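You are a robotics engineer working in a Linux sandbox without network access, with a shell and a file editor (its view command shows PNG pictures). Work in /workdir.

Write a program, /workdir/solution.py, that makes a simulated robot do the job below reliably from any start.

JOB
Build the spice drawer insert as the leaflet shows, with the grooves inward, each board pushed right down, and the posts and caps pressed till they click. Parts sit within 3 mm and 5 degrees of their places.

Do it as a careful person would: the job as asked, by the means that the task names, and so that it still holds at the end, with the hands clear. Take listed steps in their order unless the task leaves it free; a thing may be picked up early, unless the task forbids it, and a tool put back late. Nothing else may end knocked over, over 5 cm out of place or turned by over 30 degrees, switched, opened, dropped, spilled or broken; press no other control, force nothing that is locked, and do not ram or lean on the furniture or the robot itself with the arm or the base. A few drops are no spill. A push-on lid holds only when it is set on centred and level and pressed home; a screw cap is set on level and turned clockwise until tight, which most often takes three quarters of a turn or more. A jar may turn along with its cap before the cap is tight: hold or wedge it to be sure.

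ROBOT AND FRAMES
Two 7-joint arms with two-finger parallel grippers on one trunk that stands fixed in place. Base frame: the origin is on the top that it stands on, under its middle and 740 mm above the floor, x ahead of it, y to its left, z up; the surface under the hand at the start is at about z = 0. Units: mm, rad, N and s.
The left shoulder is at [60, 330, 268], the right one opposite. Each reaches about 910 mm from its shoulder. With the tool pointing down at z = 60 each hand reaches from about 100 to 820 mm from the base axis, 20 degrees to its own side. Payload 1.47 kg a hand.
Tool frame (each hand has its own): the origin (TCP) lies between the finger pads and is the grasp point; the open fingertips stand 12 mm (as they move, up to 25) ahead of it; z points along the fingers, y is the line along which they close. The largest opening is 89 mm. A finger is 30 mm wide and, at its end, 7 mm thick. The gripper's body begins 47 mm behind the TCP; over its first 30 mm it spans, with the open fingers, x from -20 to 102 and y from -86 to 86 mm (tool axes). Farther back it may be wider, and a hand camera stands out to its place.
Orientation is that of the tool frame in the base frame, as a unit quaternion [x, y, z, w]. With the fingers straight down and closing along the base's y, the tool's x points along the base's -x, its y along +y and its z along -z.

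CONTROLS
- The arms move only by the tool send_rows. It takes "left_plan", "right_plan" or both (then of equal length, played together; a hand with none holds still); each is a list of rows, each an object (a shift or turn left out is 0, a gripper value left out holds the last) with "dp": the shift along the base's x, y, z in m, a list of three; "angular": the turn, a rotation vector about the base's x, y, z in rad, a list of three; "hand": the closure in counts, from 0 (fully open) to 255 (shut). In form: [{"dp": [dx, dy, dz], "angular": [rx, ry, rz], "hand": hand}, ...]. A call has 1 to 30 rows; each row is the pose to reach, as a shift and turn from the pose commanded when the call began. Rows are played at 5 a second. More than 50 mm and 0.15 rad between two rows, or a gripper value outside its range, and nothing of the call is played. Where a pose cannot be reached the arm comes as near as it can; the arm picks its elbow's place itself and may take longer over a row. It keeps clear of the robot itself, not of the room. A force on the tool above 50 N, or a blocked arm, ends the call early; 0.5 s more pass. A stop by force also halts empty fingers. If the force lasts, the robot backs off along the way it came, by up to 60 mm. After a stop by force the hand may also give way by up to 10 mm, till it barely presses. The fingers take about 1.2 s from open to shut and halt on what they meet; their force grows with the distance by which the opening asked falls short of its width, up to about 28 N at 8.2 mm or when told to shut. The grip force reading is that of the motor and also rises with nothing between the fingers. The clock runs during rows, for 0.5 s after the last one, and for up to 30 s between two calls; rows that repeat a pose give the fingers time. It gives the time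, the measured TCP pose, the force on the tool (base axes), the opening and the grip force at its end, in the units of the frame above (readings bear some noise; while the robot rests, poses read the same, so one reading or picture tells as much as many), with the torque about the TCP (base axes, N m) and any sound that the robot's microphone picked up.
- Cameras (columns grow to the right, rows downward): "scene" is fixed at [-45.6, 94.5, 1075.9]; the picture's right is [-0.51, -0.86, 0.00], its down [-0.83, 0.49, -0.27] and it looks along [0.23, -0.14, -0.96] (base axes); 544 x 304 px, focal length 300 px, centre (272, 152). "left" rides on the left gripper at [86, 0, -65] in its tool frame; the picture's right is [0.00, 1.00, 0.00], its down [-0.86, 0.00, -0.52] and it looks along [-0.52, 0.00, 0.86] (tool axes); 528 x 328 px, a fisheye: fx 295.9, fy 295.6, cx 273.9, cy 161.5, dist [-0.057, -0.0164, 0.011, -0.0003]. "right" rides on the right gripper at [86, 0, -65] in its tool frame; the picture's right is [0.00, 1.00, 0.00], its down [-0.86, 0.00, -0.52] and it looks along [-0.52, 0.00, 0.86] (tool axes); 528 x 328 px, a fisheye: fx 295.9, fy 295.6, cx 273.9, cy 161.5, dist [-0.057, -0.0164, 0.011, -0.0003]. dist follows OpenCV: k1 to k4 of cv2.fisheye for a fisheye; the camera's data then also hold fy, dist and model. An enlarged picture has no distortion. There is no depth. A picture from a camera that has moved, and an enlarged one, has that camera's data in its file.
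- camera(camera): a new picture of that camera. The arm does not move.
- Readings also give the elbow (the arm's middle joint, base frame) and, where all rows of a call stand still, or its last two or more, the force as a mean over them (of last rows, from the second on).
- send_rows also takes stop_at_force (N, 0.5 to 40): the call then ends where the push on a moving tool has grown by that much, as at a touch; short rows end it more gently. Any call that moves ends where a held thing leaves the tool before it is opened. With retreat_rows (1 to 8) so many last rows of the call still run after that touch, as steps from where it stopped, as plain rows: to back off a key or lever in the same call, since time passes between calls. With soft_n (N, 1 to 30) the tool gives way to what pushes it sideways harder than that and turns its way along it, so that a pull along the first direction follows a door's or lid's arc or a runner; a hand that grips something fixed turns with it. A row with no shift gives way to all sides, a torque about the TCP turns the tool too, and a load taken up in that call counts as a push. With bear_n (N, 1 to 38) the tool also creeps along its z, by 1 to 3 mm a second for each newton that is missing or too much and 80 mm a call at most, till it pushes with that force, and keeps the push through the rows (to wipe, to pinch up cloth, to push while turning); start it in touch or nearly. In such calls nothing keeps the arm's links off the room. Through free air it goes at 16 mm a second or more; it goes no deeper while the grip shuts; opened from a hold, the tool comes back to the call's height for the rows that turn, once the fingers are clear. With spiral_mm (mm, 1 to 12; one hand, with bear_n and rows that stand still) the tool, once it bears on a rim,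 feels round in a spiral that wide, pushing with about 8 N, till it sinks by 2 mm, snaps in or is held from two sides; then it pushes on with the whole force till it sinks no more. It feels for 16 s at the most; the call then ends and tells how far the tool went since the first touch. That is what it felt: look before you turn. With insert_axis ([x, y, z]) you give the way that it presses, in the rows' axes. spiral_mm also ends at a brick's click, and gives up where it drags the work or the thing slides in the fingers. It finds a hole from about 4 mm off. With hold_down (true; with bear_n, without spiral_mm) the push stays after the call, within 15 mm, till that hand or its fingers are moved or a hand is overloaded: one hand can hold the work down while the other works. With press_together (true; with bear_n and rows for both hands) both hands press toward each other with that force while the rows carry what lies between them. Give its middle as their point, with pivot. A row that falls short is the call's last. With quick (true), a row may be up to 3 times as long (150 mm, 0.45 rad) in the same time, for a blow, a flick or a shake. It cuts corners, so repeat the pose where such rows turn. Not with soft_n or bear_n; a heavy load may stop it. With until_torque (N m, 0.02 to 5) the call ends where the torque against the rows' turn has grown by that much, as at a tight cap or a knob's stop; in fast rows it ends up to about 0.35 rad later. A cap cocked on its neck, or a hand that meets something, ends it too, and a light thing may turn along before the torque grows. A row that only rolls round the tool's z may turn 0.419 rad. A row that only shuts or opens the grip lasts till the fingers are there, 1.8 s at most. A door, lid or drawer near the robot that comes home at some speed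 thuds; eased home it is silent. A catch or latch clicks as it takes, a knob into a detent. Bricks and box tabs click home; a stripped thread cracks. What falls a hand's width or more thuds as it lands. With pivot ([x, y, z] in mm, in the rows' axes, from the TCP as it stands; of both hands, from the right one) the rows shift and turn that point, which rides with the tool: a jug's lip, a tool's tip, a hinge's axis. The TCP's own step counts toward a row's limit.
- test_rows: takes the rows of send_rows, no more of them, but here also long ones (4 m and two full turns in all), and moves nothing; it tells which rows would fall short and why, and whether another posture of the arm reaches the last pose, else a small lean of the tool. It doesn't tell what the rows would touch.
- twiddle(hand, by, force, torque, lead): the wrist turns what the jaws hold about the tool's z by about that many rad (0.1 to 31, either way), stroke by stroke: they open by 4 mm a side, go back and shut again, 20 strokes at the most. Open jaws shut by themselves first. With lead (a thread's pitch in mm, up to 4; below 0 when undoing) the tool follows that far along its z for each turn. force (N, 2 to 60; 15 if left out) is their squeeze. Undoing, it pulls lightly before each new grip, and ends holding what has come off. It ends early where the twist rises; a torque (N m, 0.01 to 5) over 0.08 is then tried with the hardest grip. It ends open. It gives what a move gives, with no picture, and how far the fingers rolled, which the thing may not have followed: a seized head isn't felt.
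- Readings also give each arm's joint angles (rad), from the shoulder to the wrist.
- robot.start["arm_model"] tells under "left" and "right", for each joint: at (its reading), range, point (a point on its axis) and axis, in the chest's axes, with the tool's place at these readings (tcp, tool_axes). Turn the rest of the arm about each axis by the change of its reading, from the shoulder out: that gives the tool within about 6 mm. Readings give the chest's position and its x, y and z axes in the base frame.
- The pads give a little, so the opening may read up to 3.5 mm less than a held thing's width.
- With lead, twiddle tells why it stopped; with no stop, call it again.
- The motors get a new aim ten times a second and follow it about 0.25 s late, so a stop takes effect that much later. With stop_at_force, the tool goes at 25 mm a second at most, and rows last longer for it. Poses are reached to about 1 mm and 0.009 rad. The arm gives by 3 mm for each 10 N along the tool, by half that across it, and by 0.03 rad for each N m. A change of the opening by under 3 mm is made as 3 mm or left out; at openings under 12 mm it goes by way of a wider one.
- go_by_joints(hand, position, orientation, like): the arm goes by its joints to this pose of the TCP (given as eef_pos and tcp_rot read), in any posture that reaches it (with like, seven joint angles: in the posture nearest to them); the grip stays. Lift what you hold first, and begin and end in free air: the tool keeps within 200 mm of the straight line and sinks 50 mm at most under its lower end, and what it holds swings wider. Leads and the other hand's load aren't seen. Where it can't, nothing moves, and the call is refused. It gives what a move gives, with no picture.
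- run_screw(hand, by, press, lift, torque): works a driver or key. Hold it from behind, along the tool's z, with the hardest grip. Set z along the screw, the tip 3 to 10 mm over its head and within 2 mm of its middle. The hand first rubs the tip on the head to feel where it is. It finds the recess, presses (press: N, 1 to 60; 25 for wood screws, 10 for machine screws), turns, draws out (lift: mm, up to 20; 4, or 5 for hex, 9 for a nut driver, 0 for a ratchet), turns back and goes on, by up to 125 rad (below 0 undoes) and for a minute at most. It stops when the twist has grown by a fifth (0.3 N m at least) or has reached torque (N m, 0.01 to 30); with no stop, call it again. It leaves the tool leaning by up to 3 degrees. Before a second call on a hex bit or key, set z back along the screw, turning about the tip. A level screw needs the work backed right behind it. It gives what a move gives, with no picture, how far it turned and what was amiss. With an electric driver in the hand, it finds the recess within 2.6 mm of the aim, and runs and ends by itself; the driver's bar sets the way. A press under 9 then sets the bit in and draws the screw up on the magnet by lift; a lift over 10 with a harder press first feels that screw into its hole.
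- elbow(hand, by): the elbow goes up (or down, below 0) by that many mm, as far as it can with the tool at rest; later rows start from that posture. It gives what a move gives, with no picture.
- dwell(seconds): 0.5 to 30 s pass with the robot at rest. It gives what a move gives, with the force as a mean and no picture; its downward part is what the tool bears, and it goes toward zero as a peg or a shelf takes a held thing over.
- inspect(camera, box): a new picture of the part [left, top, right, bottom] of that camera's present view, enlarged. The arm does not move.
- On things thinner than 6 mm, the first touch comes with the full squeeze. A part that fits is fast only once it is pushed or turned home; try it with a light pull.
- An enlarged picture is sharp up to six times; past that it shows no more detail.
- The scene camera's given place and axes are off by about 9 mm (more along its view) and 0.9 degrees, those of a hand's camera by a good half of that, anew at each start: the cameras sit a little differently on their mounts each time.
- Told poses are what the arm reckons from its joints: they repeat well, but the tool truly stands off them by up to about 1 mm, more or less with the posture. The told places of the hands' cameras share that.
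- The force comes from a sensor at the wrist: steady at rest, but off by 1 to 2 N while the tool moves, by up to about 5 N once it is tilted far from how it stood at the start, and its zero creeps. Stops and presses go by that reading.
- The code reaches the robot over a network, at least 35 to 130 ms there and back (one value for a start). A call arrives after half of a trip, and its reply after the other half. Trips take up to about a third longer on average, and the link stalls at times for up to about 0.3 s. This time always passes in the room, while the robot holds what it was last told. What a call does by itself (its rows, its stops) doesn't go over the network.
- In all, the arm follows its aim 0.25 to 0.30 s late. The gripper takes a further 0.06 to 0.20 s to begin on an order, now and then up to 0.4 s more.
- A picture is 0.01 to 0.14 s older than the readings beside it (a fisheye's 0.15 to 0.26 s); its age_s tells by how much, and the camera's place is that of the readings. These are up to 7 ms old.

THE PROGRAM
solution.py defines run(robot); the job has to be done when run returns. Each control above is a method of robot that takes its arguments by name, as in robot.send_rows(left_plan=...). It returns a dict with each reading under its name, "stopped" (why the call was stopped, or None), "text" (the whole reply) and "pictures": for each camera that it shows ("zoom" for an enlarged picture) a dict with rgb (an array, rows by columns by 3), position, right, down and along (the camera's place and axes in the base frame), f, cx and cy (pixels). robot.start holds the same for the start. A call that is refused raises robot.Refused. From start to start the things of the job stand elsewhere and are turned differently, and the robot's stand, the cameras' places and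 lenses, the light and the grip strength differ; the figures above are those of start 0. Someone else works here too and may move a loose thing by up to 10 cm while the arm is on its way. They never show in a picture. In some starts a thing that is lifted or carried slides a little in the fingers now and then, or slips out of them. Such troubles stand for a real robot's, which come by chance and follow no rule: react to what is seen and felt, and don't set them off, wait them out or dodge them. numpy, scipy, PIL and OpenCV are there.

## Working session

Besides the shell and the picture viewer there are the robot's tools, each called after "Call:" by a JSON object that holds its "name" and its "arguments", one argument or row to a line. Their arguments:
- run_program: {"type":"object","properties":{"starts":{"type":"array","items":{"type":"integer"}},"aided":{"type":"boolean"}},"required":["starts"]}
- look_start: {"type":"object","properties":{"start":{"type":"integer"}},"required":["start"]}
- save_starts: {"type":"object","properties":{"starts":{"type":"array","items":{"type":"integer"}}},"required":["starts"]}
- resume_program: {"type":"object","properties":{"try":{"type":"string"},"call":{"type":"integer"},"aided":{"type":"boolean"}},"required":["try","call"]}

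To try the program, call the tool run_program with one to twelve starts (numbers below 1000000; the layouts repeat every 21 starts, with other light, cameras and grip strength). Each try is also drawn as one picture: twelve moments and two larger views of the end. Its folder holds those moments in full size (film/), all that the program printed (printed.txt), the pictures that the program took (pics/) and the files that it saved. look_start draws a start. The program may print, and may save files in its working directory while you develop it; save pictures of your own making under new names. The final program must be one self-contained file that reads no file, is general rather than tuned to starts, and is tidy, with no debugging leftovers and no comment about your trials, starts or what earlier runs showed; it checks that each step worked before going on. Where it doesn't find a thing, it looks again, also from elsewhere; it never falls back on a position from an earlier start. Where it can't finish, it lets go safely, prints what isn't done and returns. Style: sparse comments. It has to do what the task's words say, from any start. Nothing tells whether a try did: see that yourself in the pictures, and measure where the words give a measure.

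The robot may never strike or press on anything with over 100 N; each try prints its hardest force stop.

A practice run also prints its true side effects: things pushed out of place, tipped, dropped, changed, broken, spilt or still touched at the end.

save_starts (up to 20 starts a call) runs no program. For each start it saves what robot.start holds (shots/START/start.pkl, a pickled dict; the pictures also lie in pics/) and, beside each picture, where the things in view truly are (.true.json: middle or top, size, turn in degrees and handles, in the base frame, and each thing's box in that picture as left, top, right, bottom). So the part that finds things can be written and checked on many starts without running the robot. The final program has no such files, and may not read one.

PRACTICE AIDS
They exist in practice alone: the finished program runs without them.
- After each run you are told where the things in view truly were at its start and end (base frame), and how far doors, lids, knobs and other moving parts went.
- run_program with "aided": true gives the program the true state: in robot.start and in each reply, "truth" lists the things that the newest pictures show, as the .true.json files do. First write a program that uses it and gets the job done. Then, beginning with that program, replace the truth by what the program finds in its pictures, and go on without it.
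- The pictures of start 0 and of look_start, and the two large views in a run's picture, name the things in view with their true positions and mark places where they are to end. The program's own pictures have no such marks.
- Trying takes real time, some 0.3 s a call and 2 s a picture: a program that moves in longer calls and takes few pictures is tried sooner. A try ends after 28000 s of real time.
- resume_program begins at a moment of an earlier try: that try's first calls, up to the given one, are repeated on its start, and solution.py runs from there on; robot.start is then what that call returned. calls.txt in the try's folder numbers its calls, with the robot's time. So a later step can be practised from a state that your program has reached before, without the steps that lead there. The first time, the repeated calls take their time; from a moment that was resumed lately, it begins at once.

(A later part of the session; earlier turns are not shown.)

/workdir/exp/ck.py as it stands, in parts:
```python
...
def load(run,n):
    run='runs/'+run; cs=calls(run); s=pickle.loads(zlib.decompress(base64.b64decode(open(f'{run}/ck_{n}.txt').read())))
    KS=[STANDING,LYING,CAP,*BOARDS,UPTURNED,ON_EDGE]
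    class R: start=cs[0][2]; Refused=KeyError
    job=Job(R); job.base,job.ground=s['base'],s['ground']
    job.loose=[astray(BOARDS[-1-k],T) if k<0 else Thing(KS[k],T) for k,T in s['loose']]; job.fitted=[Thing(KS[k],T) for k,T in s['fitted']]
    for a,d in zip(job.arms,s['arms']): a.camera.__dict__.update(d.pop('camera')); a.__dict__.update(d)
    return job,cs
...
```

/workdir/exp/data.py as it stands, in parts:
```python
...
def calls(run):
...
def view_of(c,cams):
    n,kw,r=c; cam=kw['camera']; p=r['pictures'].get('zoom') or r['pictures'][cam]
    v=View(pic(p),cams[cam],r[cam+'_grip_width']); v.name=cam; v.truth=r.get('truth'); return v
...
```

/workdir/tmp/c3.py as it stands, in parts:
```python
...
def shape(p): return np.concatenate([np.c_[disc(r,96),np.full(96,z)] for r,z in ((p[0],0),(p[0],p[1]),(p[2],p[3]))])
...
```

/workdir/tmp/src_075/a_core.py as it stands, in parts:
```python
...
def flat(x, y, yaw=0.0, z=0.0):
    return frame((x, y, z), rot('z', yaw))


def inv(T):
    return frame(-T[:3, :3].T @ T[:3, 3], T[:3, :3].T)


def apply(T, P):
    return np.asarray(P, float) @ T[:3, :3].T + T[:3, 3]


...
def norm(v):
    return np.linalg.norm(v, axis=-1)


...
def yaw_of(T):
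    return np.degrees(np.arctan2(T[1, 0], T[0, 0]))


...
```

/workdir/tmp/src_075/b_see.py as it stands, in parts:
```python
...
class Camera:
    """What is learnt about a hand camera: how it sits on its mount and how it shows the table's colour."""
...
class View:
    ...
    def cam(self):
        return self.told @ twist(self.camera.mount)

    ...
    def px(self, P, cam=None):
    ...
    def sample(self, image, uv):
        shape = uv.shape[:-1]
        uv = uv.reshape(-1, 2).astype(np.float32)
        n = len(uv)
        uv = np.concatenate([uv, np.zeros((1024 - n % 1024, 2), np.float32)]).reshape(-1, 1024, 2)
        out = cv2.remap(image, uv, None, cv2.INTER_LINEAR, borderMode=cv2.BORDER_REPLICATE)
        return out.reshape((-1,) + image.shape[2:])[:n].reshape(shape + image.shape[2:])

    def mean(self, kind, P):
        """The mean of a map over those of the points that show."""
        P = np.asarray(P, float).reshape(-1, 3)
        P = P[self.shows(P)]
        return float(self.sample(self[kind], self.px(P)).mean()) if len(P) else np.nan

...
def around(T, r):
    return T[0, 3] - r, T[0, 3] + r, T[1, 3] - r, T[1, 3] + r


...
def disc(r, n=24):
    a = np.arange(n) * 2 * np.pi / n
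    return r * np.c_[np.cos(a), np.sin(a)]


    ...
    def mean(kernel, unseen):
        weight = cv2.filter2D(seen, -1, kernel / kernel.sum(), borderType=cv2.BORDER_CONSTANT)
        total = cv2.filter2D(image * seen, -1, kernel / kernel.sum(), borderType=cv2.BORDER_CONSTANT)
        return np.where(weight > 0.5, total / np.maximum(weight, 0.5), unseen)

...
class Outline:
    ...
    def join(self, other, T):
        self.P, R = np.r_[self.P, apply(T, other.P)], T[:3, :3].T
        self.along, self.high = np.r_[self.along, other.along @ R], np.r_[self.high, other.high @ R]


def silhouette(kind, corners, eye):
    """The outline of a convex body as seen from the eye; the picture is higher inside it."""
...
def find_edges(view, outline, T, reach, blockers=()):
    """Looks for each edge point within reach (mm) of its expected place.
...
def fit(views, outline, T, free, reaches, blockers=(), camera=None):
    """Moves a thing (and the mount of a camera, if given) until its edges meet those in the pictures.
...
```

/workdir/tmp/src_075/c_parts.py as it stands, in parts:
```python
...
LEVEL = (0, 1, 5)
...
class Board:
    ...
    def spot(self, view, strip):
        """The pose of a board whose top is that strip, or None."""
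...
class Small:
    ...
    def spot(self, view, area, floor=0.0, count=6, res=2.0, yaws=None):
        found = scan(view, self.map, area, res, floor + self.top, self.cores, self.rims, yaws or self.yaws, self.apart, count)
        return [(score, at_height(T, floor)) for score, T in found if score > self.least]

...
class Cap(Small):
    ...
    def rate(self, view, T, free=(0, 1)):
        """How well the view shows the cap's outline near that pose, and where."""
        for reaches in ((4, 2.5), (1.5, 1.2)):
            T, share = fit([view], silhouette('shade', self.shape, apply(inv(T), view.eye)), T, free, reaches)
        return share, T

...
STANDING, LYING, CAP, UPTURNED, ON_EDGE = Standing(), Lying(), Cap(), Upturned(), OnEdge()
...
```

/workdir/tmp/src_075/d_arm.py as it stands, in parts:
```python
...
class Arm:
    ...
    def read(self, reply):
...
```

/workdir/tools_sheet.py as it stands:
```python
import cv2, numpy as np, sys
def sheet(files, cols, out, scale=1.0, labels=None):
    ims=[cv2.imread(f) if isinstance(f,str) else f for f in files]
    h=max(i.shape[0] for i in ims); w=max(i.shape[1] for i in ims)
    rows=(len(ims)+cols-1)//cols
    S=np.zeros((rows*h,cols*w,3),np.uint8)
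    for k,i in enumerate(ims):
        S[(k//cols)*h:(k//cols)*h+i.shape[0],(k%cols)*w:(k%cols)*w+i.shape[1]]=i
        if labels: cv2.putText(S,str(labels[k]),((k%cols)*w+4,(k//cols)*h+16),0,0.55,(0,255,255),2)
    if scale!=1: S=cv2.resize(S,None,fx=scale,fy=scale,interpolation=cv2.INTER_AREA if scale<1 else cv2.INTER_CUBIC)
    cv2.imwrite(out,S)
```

```bash
cd /workdir && cat > exp/capset.py <<'EOF'
# all zooms of caps with the pose expected and the result then
exec(open('/workdir/exp/data.py').read())
def log(*a,data=None): pass
def capset(run):
    cs=calls(run); f=open(run+'/data.pkl','rb'); out=[]
    while True:
        try: n,tag,data,cams=pickle.load(f)
        except Exception: break
        if tag=='examine' and data[0] in('Cap','Upturned','OnEdge') and n<len(cs) and cs[n][0]=='inspect':
            c=cs[n]; cam=Camera(); cam.mount,cam.table=cams[c[1]['camera']]
            out.append((run[5:],n,view_of(c,{c[1]['camera']:cam}),*data))
    return out
EOF
cat > tmp/t2.py <<'EOF'
exec(open('/workdir/exp/capset.py').read())
S=[s for s in capset('runs/075_start125') if s[1]>1110]; ims=[]
for run,n,v,kind,T,seen in S[:6]:
    starts=[Q for _,Q in CAP.spot(v,around(T,65),T[2,3],1,1.0,(yaw_of(T),))]
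    share,Q=UPTURNED.rate(v,starts[0]); o=silhouette('shade',UPTURNED.shape,apply(inv(Q),v.eye))
    tried,ok,at,nn,scale=find_edges(v,o,Q,1.2)
    im=cv2.cvtColor(np.clip(-v['shade']*255,0,255).astype(np.uint8),cv2.COLOR_GRAY2BGR); k=600/im.shape[1]; im=cv2.resize(im,None,fx=k,fy=k)
    uv=v.px(apply(Q,o.P[tried])); miss=((uv-at)*nn).sum(1)/np.maximum(0.3*scale,0.4)
    for u,a,o_,m in zip(uv,at,ok,miss): cv2.circle(im,tuple(int(x) for x in u*k),2,(0,0,255) if not o_ else (0,255,0) if abs(m)<2 else (255,0,0),-1)
    print(n,round(share,2),ok.mean().round(2),scale.mean().round(1),v.rgb.shape); ims.append(cv2.resize(im,(420,420)))
cv2.imwrite('tmp/p.png',np.vstack([np.hstack(ims[:3]),np.hstack(ims[3:])]))
EOF
python tmp/t2.py
```

```text
1115 0.64 0.72 8.6 (528, 528, 3)
1124 0.56 0.62 8.6 (528, 528, 3)
1165 0.7 0.81 8.6 (528, 528, 3)
1208 0.66 0.73 8.5 (528, 528, 3)
1217 0.56 0.62 8.6 (528, 528, 3)
1257 0.58 0.72 8.5 (528, 528, 3)
```

View /workdir/tmp/p.png

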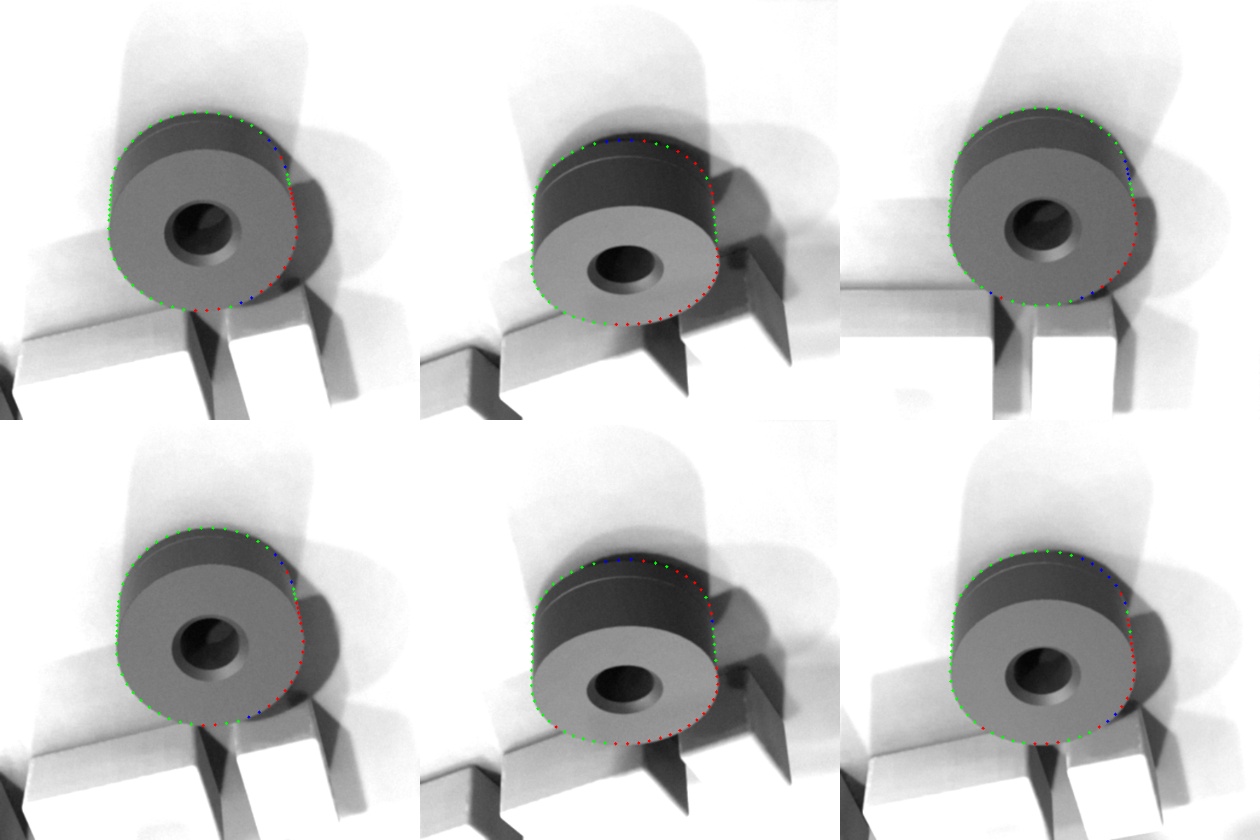

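```bash
cd /workdir && cat > tmp/t3.py <<'EOF'
exec(open('/workdir/exp/capset.py').read())
S=[]
for r in sorted(glob.glob('runs/0[67]*')):
    if os.path.exists(r+'/data.pkl'):
        try: S+=capset(r)
        except Exception as e: print(r,e)
print(len(S),collections.Counter(s[3] for s in S))
for s in S: s[2].maps={}
pickle.dump(S,open('tmp/capset.pkl','wb'))
EOF
time python tmp/t3.py; ls -la tmp/capset.pkl
```

```text
435 Counter({'Cap': 372, 'OnEdge': 42, 'Upturned': 21})
-rw-r--r-- 1 agent agent 1457059907 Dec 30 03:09 tmp/capset.pkl
real	0m18.264s
user	0m10.425s
sys	0m3.916s
```

```bash
cd /workdir && cat > tmp/t4.py <<'EOF'
exec(open('/workdir/exp/capset.py').read())
S=pickle.load(open('tmp/capset.pkl','rb'))
part=int(sys.argv[1]); out={}
def rate(kind,view,T,free,m):
    for reaches in ((4,2.5),(1.5,1.2)):
        T,share=fit([view],silhouette(m,kind.shape,apply(inv(T),view.eye)),T,free,reaches)
    return share,T
for i,(run,n,v,kind,T,seen) in enumerate(S):
    if i%2!=part or (kind=='Cap' and i%6>1 and '125' not in run and not run.startswith('06')): continue
    v['shade']; r,g,b=np.log(v['colour']).transpose(2,0,1)
    v.maps['blue']=0.5*(b-g); v.maps['both']=v['shade']+1.0*(b-g)
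    starts=[Q for _,Q in CAP.spot(v,around(T,65),T[2,3],1,1.0,(yaw_of(T),))]+[T]
    res={}
    for m in ('shade','colour','blue','both'):
        su,Q=rate(UPTURNED,v,starts[0],(0,1),m); sc,Qc=rate(CAP,v,Q,(0,1),m)
        rings=[apply(Q,[(x,y,15) for r in radii for x,y in disc(r)]) for radii in ((2,3,4),(7,8,9))]
        hole,face=(np.percentile(v.sample(v['bright'],v.px(P)),15) for P in rings)
        f=(su,Q,'U') if hole<0.6*face else (sc,Qc,'C')
        e=(0,None)
        if f[0]<0.9: e=max((rate(ON_EDGE,v,starts[0]@flat(0,0,y),LEVEL,m) for y in range(0,360,20)),key=lambda f:f[0])
        res[m]=(f,e)
    out[i]=(run,n,kind,T,seen,res); v.maps={}
pickle.dump(out,open(f'tmp/capres{part}.pkl','wb'))
EOF
export OMP_NUM_THREADS=1; (timeout 560 python tmp/t4.py 0 &  timeout 560 python tmp/t4.py 1; wait); ls -la tmp/capres*
```

```text
-rw-r--r-- 1 agent agent 264571 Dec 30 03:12 tmp/capres0.pkl
-rw-r--r-- 1 agent agent 264903 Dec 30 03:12 tmp/capres1.pkl
```

```bash
cd /workdir && cat > tmp/t5.py <<'EOF'
import pickle,numpy as np
np.set_printoptions(precision=2,suppress=True,linewidth=200)
R={**pickle.load(open('tmp/capres0.pkl','rb')),**pickle.load(open('tmp/capres1.pkl','rb'))}
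print(len(R)); M=('shade','colour','blue','both')
good=[v for v in R.values() if v[5]['shade'][0][0]>0.85]
for m in M:
    s=np.array([v[5][m][0][0] for v in good]); d=np.array([np.linalg.norm(v[5][m][0][1][:2,3]-v[5]['shade'][0][1][:2,3]) for v in good])
    print(m,len(s),np.percentile(s,(0,2,10,50)),np.percentile(d,(50,90,99,100)))
k=0
for i,v in sorted(R.items()):
    if v[5]['shade'][0][0]<=0.85:
        k+=1
        print(i,v[0],v[1],v[2][:4],'seen' if v[4] is not None else '----',' | '.join('%s %.2f %.2f'%(v[5][m][0][2],v[5][m][0][0],v[5][m][1][0]) for m in M))
EOF
python tmp/t5.py | cut -c1-120 | head -100
```

```text
365
shade 256 [0.85 0.88 0.92 0.97] [0. 0. 0. 0.]
colour 256 [0.88 0.92 0.97 0.98] [0.   0.02 0.07 0.14]
blue 256 [0.   0.2  0.28 0.42] [0.18 5.44 6.25 7.64]
both 256 [0.84 0.92 0.94 0.98] [0.01 0.04 0.13 0.17]
32 062_start60 1521 Cap ---- C 0.00 0.17 | C 0.33 0.41 | C 0.00 0.00 | C 0.00 0.19
33 062_start60 1572 Cap ---- C 0.00 0.20 | C 0.30 0.47 | C 0.00 0.11 | C 0.00 0.20
34 062_start60 1623 Cap ---- C 0.00 0.00 | C 0.00 0.13 | C 0.00 0.00 | C 0.00 0.00
35 062_start60 1764 Cap ---- C 0.00 0.00 | C 0.00 0.17 | C 0.00 0.00 | C 0.00 0.00
37 062_start61 954 Cap ---- C 0.00 0.00 | C 0.49 0.56 | C 0.00 0.00 | C 0.00 0.00
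42 062_start70 1950 Cap ---- C 0.67 0.47 | C 0.91 0.00 | C 0.49 0.46 | C 0.69 0.59
47 062_start70 2167 Cap ---- C 0.77 0.73 | C 0.78 0.73 | C 0.30 0.53 | C 0.83 0.74
48 062_start70 2208 Cap ---- C 0.84 0.57 | C 0.84 0.66 | C 0.34 0.44 | C 0.98 0.00
49 062_start70 2248 Cap ---- C 0.75 0.74 | C 0.77 0.74 | C 0.28 0.51 | C 0.83 0.74
53 062_start70 2446 Cap ---- U 0.78 0.77 | U 0.78 0.64 | U 0.58 0.60 | U 0.94 0.00
55 062_start70 2527 Cap ---- U 0.83 0.53 | U 1.00 0.00 | U 0.98 0.00 | U 1.00 0.00
75 063_start0 231 Uptu seen U 0.73 0.48 | U 0.86 0.51 | U 0.61 0.30 | U 0.80 0.45
78 063_start0 315 Cap seen U 0.78 0.41 | U 0.98 0.00 | U 1.00 0.00 | U 0.98 0.00
80 063_start0 347 OnEd seen C 0.31 1.00 | C 0.41 1.00 | C 0.00 0.21 | C 0.34 1.00
86 063_start1 243 Uptu seen U 0.77 0.47 | U 0.97 0.00 | U 0.81 0.29 | U 0.78 0.46
87 063_start1 265 OnEd seen C 0.42 1.00 | C 0.42 1.00 | C 0.00 0.17 | C 0.28 1.00
97 063_start2 310 Uptu seen U 0.78 0.50 | U 0.95 0.00 | U 0.80 0.36 | U 0.80 0.50
98 063_start2 329 OnEd seen C 0.42 1.00 | C 0.44 1.00 | C 0.00 0.26 | C 0.41 1.00
105 063_start3 673 Cap seen U 0.67 0.53 | U 0.88 0.71 | U 0.52 0.61 | U 0.84 0.71
106 063_start3 683 Uptu ---- U 0.56 0.49 | U 0.95 0.00 | U 0.73 0.31 | U 0.61 0.47
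107 063_start3 1070 Cap ---- U 0.46 0.34 | U 0.98 0.00 | U 0.90 0.29 | U 0.83 0.44
108 063_start3 1286 Cap seen C 0.84 0.60 | C 0.84 0.67 | C 0.42 0.37 | C 0.84 0.63
134 063_start7 314 Uptu seen U 0.80 0.51 | U 1.00 0.00 | U 0.88 0.34 | U 0.78 0.51
147 064_start11 310 Cap seen C 0.45 0.97 | C 0.45 0.96 | C 0.16 0.29 | C 0.47 0.97
148 064_start11 319 OnEd seen C 0.50 0.88 | C 0.54 0.63 | C 0.31 0.00 | C 0.49 0.83
149 064_start11 326 OnEd seen C 0.42 0.93 | C 0.42 0.97 | C 0.00 0.29 | C 0.44 0.96
150 064_start11 333 OnEd seen C 0.51 0.56 | C 0.56 0.60 | C 0.30 0.00 | C 0.53 0.57
151 064_start11 340 OnEd seen C 0.44 0.93 | C 0.45 0.97 | C 0.00 0.29 | C 0.48 0.99
152 064_start11 347 OnEd seen C 0.51 0.83 | C 0.53 0.60 | C 0.29 0.00 | C 0.53 0.83
153 064_start11 354 OnEd seen C 0.42 0.93 | C 0.42 0.97 | C 0.09 0.29 | C 0.44 0.97
154 064_start11 361 OnEd seen C 0.53 0.83 | C 0.56 0.60 | C 0.30 0.00 | C 0.50 0.57
155 064_start11 368 OnEd seen C 0.42 0.94 | C 0.42 0.99 | C 0.00 0.30 | C 0.45 0.97
156 064_start11 409 Cap seen C 0.34 0.96 | C 0.33 0.96 | C 0.14 0.29 | C 0.48 0.96
157 064_start11 556 Cap seen C 0.42 1.00 | C 0.48 1.00 | C 0.00 0.31 | C 0.42 1.00
158 064_start11 565 OnEd seen C 0.51 0.84 | C 0.54 0.31 | C 0.34 0.00 | C 0.54 0.81
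159 064_start11 572 OnEd seen C 0.34 0.93 | C 0.36 0.97 | C 0.00 0.29 | C 0.38 0.99
160 064_start11 579 OnEd seen C 0.53 0.84 | C 0.54 0.59 | C 0.30 0.00 | C 0.50 0.86
161 064_start11 586 OnEd seen C 0.44 0.93 | C 0.44 0.97 | C 0.00 0.29 | C 0.44 0.97
162 064_start11 593 OnEd seen C 0.51 0.84 | C 0.54 0.46 | C 0.30 0.00 | C 0.53 0.57
163 064_start11 600 OnEd seen C 0.42 0.93 | C 0.42 0.97 | C 0.00 0.30 | C 0.45 0.99
164 064_start11 607 OnEd seen C 0.51 0.84 | C 0.53 0.56 | C 0.31 0.00 | C 0.50 0.86
165 064_start11 614 OnEd seen C 0.36 0.94 | C 0.31 0.97 | C 0.00 0.29 | C 0.34 0.97
166 064_start11 763 Cap seen C 0.38 0.93 | C 0.44 0.86 | C 0.17 0.31 | C 0.50 0.94
167 064_start11 804 Cap seen C 0.39 0.96 | C 0.48 0.96 | C 0.16 0.29 | C 0.44 0.97
168 064_start11 813 OnEd seen C 0.51 0.56 | C 0.57 0.57 | C 0.26 0.00 | C 0.53 0.54
169 064_start11 820 OnEd seen C 0.45 0.93 | C 0.47 0.97 | C 0.00 0.29 | C 0.47 0.97
170 064_start11 827 OnEd seen C 0.51 0.86 | C 0.54 0.59 | C 0.29 0.00 | C 0.51 0.56
171 064_start11 834 OnEd seen C 0.42 0.93 | C 0.42 0.97 | C 0.09 0.30 | C 0.45 0.99
172 064_start11 841 OnEd seen C 0.51 0.84 | C 0.54 0.59 | C 0.34 0.00 | C 0.53 0.83
173 064_start11 848 OnEd seen C 0.42 0.93 | C 0.42 0.97 | C 0.09 0.30 | C 0.45 0.97
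174 064_start11 855 OnEd seen C 0.53 0.53 | C 0.54 0.60 | C 0.29 0.00 | C 0.51 0.59
175 064_start11 862 OnEd seen C 0.42 0.93 | C 0.42 0.97 | C 0.00 0.30 | C 0.47 0.94
176 064_start11 1005 Cap seen C 0.38 1.00 | C 0.50 1.00 | C 0.00 0.29 | C 0.40 1.00
177 064_start11 1046 Cap seen C 0.53 0.90 | C 0.53 0.86 | C 0.22 0.33 | C 0.59 0.93
180 064_start12 155 Uptu seen U 0.81 0.47 | U 0.81 0.39 | U 0.61 0.36 | U 0.87 0.49
181 064_start12 178 OnEd seen C 0.51 0.56 | C 0.40 0.44 | C 0.37 0.36 | C 0.54 0.60
185 064_start12 1667 Cap seen U 0.61 0.31 | U 0.86 0.57 | C 0.59 0.54 | U 0.92 0.00
186 064_start12 1676 Uptu ---- U 0.59 0.45 | U 0.99 0.00 | U 0.60 0.42 | U 0.80 0.41
188 064_start12 1895 Cap ---- U 0.56 0.34 | U 0.92 0.00 | U 0.67 0.51 | U 0.89 0.47
189 064_start12 1962 Cap seen U 0.72 0.53 | U 0.92 0.00 | U 0.58 0.51 | U 0.80 0.53
190 064_start12 1971 Uptu ---- U 0.40 0.36 | U 0.94 0.00 | U 0.59 0.44 | U 0.81 0.45
191 064_start12 2034 Cap seen U 0.61 0.31 | U 0.88 0.59 | C 0.59 0.57 | U 0.88 0.41
192 064_start12 2043 Uptu ---- U 0.40 0.36 | U 0.94 0.00 | U 0.59 0.43 | U 0.80 0.45
193 064_start12 2174 Cap ---- U 0.58 0.34 | U 0.91 0.00 | U 0.66 0.50 | U 0.89 0.46
199 064_start13 226 Uptu seen U 0.80 0.50 | U 1.00 0.00 | U 0.81 0.33 | U 0.80 0.53
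200 064_start13 245 OnEd seen C 0.41 1.00 | C 0.44 1.00 | C 0.00 0.23 | C 0.42 1.00
203 064_start13 341 Cap seen C 0.45 0.91 | C 0.53 1.00 | C 0.00 0.00 | C 0.45 1.00
204 064_start13 350 OnEd seen C 0.39 0.86 | C 0.38 0.91 | C 0.00 0.26 | C 0.39 0.89
212 064_start14 326 Cap seen U 0.65 0.33 | U 0.98 0.00 | U 1.00 0.00 | U 0.96 0.00
213 064_start14 338 Uptu seen U 0.61 0.49 | U 0.97 0.00 | U 0.95 0.00 | U 0.78 0.49
214 064_start14 357 OnEd seen C 0.34 0.97 | C 0.36 1.00 | C 0.00 0.24 | C 0.36 1.00
220 064_start15 2899 Uptu seen U 0.73 0.59 | U 0.97 0.00 | U 0.83 0.36 | U 0.77 0.51
221 064_start15 3135 Cap seen C 0.50 1.00 | C 0.61 1.00 | C 0.17 0.33 | C 0.48 1.00
222 064_start15 3369 Cap seen C 0.30 0.99 | C 0.42 0.99 | C 0.17 0.34 | C 0.33 0.97
223 064_start15 3717 Cap seen C 0.38 0.91 | C 0.58 0.97 | C 0.16 0.29 | C 0.41 0.90
224 064_start15 4059 Cap seen C 0.36 0.97 | C 0.48 0.97 | C 0.11 0.24 | C 0.47 0.97
225 064_start15 4279 Cap seen C 0.38 0.96 | C 0.53 1.00 | C 0.14 0.36 | C 0.38 0.97
226 064_start15 4611 Cap seen C 0.38 1.00 | C 0.48 1.00 | C 0.12 0.50 | C 0.42 1.00
228 064_start15 4947 Cap seen C 0.52 1.00 | C 0.61 1.00 | C 0.00 0.30 | C 0.59 1.00
230 064_start15 5765 Cap seen U 0.65 0.40 | U 0.98 0.00 | U 0.88 0.31 | U 0.85 0.46
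232 064_start15 5793 OnEd seen C 0.51 0.72 | C 0.59 0.48 | C 0.39 0.00 | C 0.64 0.39
233 064_start15 5800 OnEd seen C 0.47 1.00 | C 0.59 1.00 | C 0.09 0.30 | C 0.55 1.00
234 064_start15 5807 OnEd seen C 0.54 0.60 | C 0.57 0.53 | C 0.37 0.38 | C 0.64 0.33
235 064_start15 5826 Cap seen C 0.42 0.96 | C 0.50 1.00 | C 0.19 0.40 | C 0.33 1.00
236 064_start15 6262 Cap seen C 0.50 1.00 | C 0.52 1.00 | C 0.20 0.30 | C 0.56 1.00
237 064_start15 6491 Cap seen C 0.31 0.99 | C 0.48 0.99 | C 0.19 0.34 | C 0.30 0.99
242 064_start8 3039 Cap seen C 0.47 0.96 | C 0.52 0.96 | C 0.12 0.33 | C 0.44 0.97
248 064_start9 141 Cap seen U 0.84 0.79 | U 0.91 0.00 | U 0.53 0.50 | U 0.83 0.79
249 064_start9 150 Uptu seen U 0.74 0.47 | U 0.87 0.47 | U 0.59 0.34 | U 0.86 0.38
250 064_start9 171 OnEd seen C 0.50 0.57 | C 0.44 0.48 | C 0.41 0.37 | C 0.61 0.33
251 064_start9 181 OnEd seen C 0.45 0.97 | C 0.55 0.99 | C 0.11 0.29 | C 0.50 1.00
252 064_start9 188 OnEd seen C 0.54 0.57 | C 0.51 0.44 | C 0.41 0.39 | C 0.70 0.42
253 064_start9 195 OnEd seen C 0.44 0.97 | C 0.58 0.99 | C 0.11 0.30 | C 0.50 1.00
254 064_start9 202 OnEd seen C 0.53 0.60 | C 0.37 0.48 | C 0.43 0.36 | C 0.61 0.38
258 064_start9 355 Uptu seen U 0.80 0.50 | U 1.00 0.00 | U 0.84 0.37 | U 0.84 0.54
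```

```bash
cd /workdir && python tmp/t5.py | cut -c1-120 | tail -n +101 | grep -v "1.00 | . 0.[3-6][0-9] 1.00\|0.9[0-9] | . 0.[3-6][0-9] 0.9"; awk '/064_start11/' /dev/null; grep -n "identify\|examine" runs/064_start11/log.txt | sed -n 3,16p
```

```text
263 064_start9 531 Uptu seen U 0.77 0.51 | U 0.98 0.00 | U 0.84 0.34 | U 0.84 0.49
373 075_start125 1115 Cap seen U 0.64 0.54 | U 0.95 0.00 | U 0.55 0.53 | U 0.94 0.00
374 075_start125 1124 Uptu ---- U 0.56 0.46 | U 0.83 0.55 | U 0.64 0.33 | U 0.98 0.00
375 075_start125 1165 Cap seen U 0.70 0.60 | U 0.94 0.00 | U 0.53 0.50 | U 0.94 0.00
376 075_start125 1208 Cap seen U 0.66 0.54 | U 0.97 0.00 | U 0.58 0.50 | U 0.92 0.00
377 075_start125 1217 Uptu ---- U 0.56 0.47 | U 0.84 0.58 | U 0.61 0.36 | U 0.95 0.00
378 075_start125 1257 Cap ---- U 0.58 0.37 | C 0.39 0.69 | U 0.56 0.57 | U 0.95 0.00
379 075_start125 1299 Cap seen U 0.75 0.60 | U 0.83 0.71 | U 0.48 0.50 | U 0.91 0.00
380 075_start125 1308 Uptu ---- U 0.47 0.46 | U 0.88 0.61 | U 0.64 0.30 | U 0.97 0.00
381 075_start125 1348 Cap seen U 0.70 0.60 | U 0.95 0.00 | U 0.55 0.51 | U 0.95 0.00
382 075_start125 1394 Cap seen U 0.67 0.44 | U 1.00 0.00 | U 1.00 0.00 | U 1.00 0.00
389 075_start86 1067 Uptu seen U 0.78 0.64 | U 0.91 0.00 | U 0.62 0.45 | U 0.94 0.00
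13:147 211s identify Cap 1.06 0.94 0 180
14:147 211s examine cap 1 [-0.47 -0.78  0.  ]
19:166 236s identify Cap 1.03 0.95 0 180
20:166 236s examine cap 1 [-1.23 -0.65  0.  ]
26:222 324s identify Cap 1.04 0.94 0 90
27:222 324s examine cap 1 [ 0.5 -0.9  0. ]
32:248 355s identify Cap 1.03 1.0 0 90
33:248 355s examine cap 1 [-1.13  1.41  0.  ]
40:310 443s identify OnEdge 1.26 0.45 0.97 -24
41:310 443s examine cap 1 [0.32 0.73 0.  ]
44:319 451s identify OnEdge 1.46 0.5 0.88 154
45:319 451s examine cap 1 [-2.21  1.4   0.  ]
47:326 457s identify OnEdge 1.29 0.42 0.93 -25
48:326 457s examine cap 1 [ 1.66 -1.29  0.  ]
```

```bash
cd /workdir && for r in runs/062_* runs/065_* runs/072_* runs/075_*; do s=$(grep -h "SETBACK.*slipped" $r/log.txt | sed 's/.*SETBACK a //; s/ slipped.*//' | tr '\n' ',' ); e=$(tail -1 $r/printed.txt); [ -n "$s" ] && echo "${r#runs/}: $s -> $e"; done; sed -n 1,60p exp/x_caps.py
```

```text
062_start53: long side,long side, -> the insert is built
062_start55: post,post, -> the insert is built
062_start59: post,long side, -> the insert is built
062_start60: short side,long divider,cap, -> the insert is built
062_start61: post,short divider, -> the insert is built
062_start70: post,post,post,short divider,cap, -> not fitted: 1 x cap
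062_start71: post, -> the insert is built
062_start78: long divider, -> the insert is built
065_start64: post, -> the insert is built
065_start69: short side, -> the insert is built
072_start21: post, -> the insert is built
072_start82: post, -> the insert is built
072_start84: post, -> the insert is built
075_start104: post,short divider, -> the insert is built
075_start125: post,cap, -> not fitted: 1 x cap
075_start86: cap, -> the insert is built
075_start90: post,post,cap, -> not fitted: 1 x cap
075_start92: post, -> not fitted: 3 x cap
075_start93: long side,long divider, -> the insert is built


# ---- harness: let caps fall in all attitudes, then set them upright on the cork
_choose=Job.choose
SPARE=[]
def _choose2(job,kind,targets):
    spare=[t for t in job.loose if t.kind is CAP and any(norm(t.pose[:2,3]-p)<12 for p in SPARE)]
    for t in spare: t.kind=_IDLE
    try: return _choose(job,kind,targets)
    finally:
        for t in spare: t.kind=CAP
_IDLE=Cap(); Job.choose=_choose2
def _one(job):
    for thing in [job.busy().load] if job.busy() else job.loose[:]:
        if thing.kind in RIGHTED: return job.turn_cap(thing.kind)
    targets=[(k/24,T,Thing(CAP,T)) for k,T in enumerate(job.spots(CAP,job.base,72))]
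    job.put_down(job.pick(CAP,targets),targets)
    SPARE.append(job.loose[-1].pose[:2,3]); log('DONE'); return True
def _build(job):
    job.wake(); job.persist(job.get_to_know); job.ready=True
    rng=np.random.default_rng(int(abs(job.left.pose[0,3]*1000+job.base[1,3]*10))+CAPSEED)
    caps=[t for t in job.loose if t.kind is CAP]
    for k,cap in enumerate(caps[:3]):
        SPARE[:]=[t.pose[:2,3] for t in job.loose if t.kind is CAP and norm(t.pose[:2,3]-cap.pose[:2,3])>12]
        try:
            arm=job.persist(lambda _: job.pick(CAP,[(0,flat(300,-560,y,80),None) for y in range(0,360,30)]))
            for _ in range(30):
                lean=rng.uniform(*LEANS); T=frame((rng.uniform(200,450),rng.uniform(-640,-540),rng.uniform(*HEIGHTS)),wrist(rng.uniform(0,360),lean))
                if arm.strain(T)<4 and job.relief().crowding(arm.points(T,50))<1 and job.travel(arm,T): break
            arm.load=None; arm.open_to(55); log('DROPPED',T[:3,3],round(lean)); job.trail=[T[:2,3]]
            job.withdraw(); job.take_stock(0)
            for _ in range(6):
                if job.persist(lambda _: _one(job)): break
        except Trouble as why: log('FAILED',why); job.withdraw()
Job.build=_build
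CAPSEED=1; LEANS=(45,80); HEIGHTS=(55,80)
```

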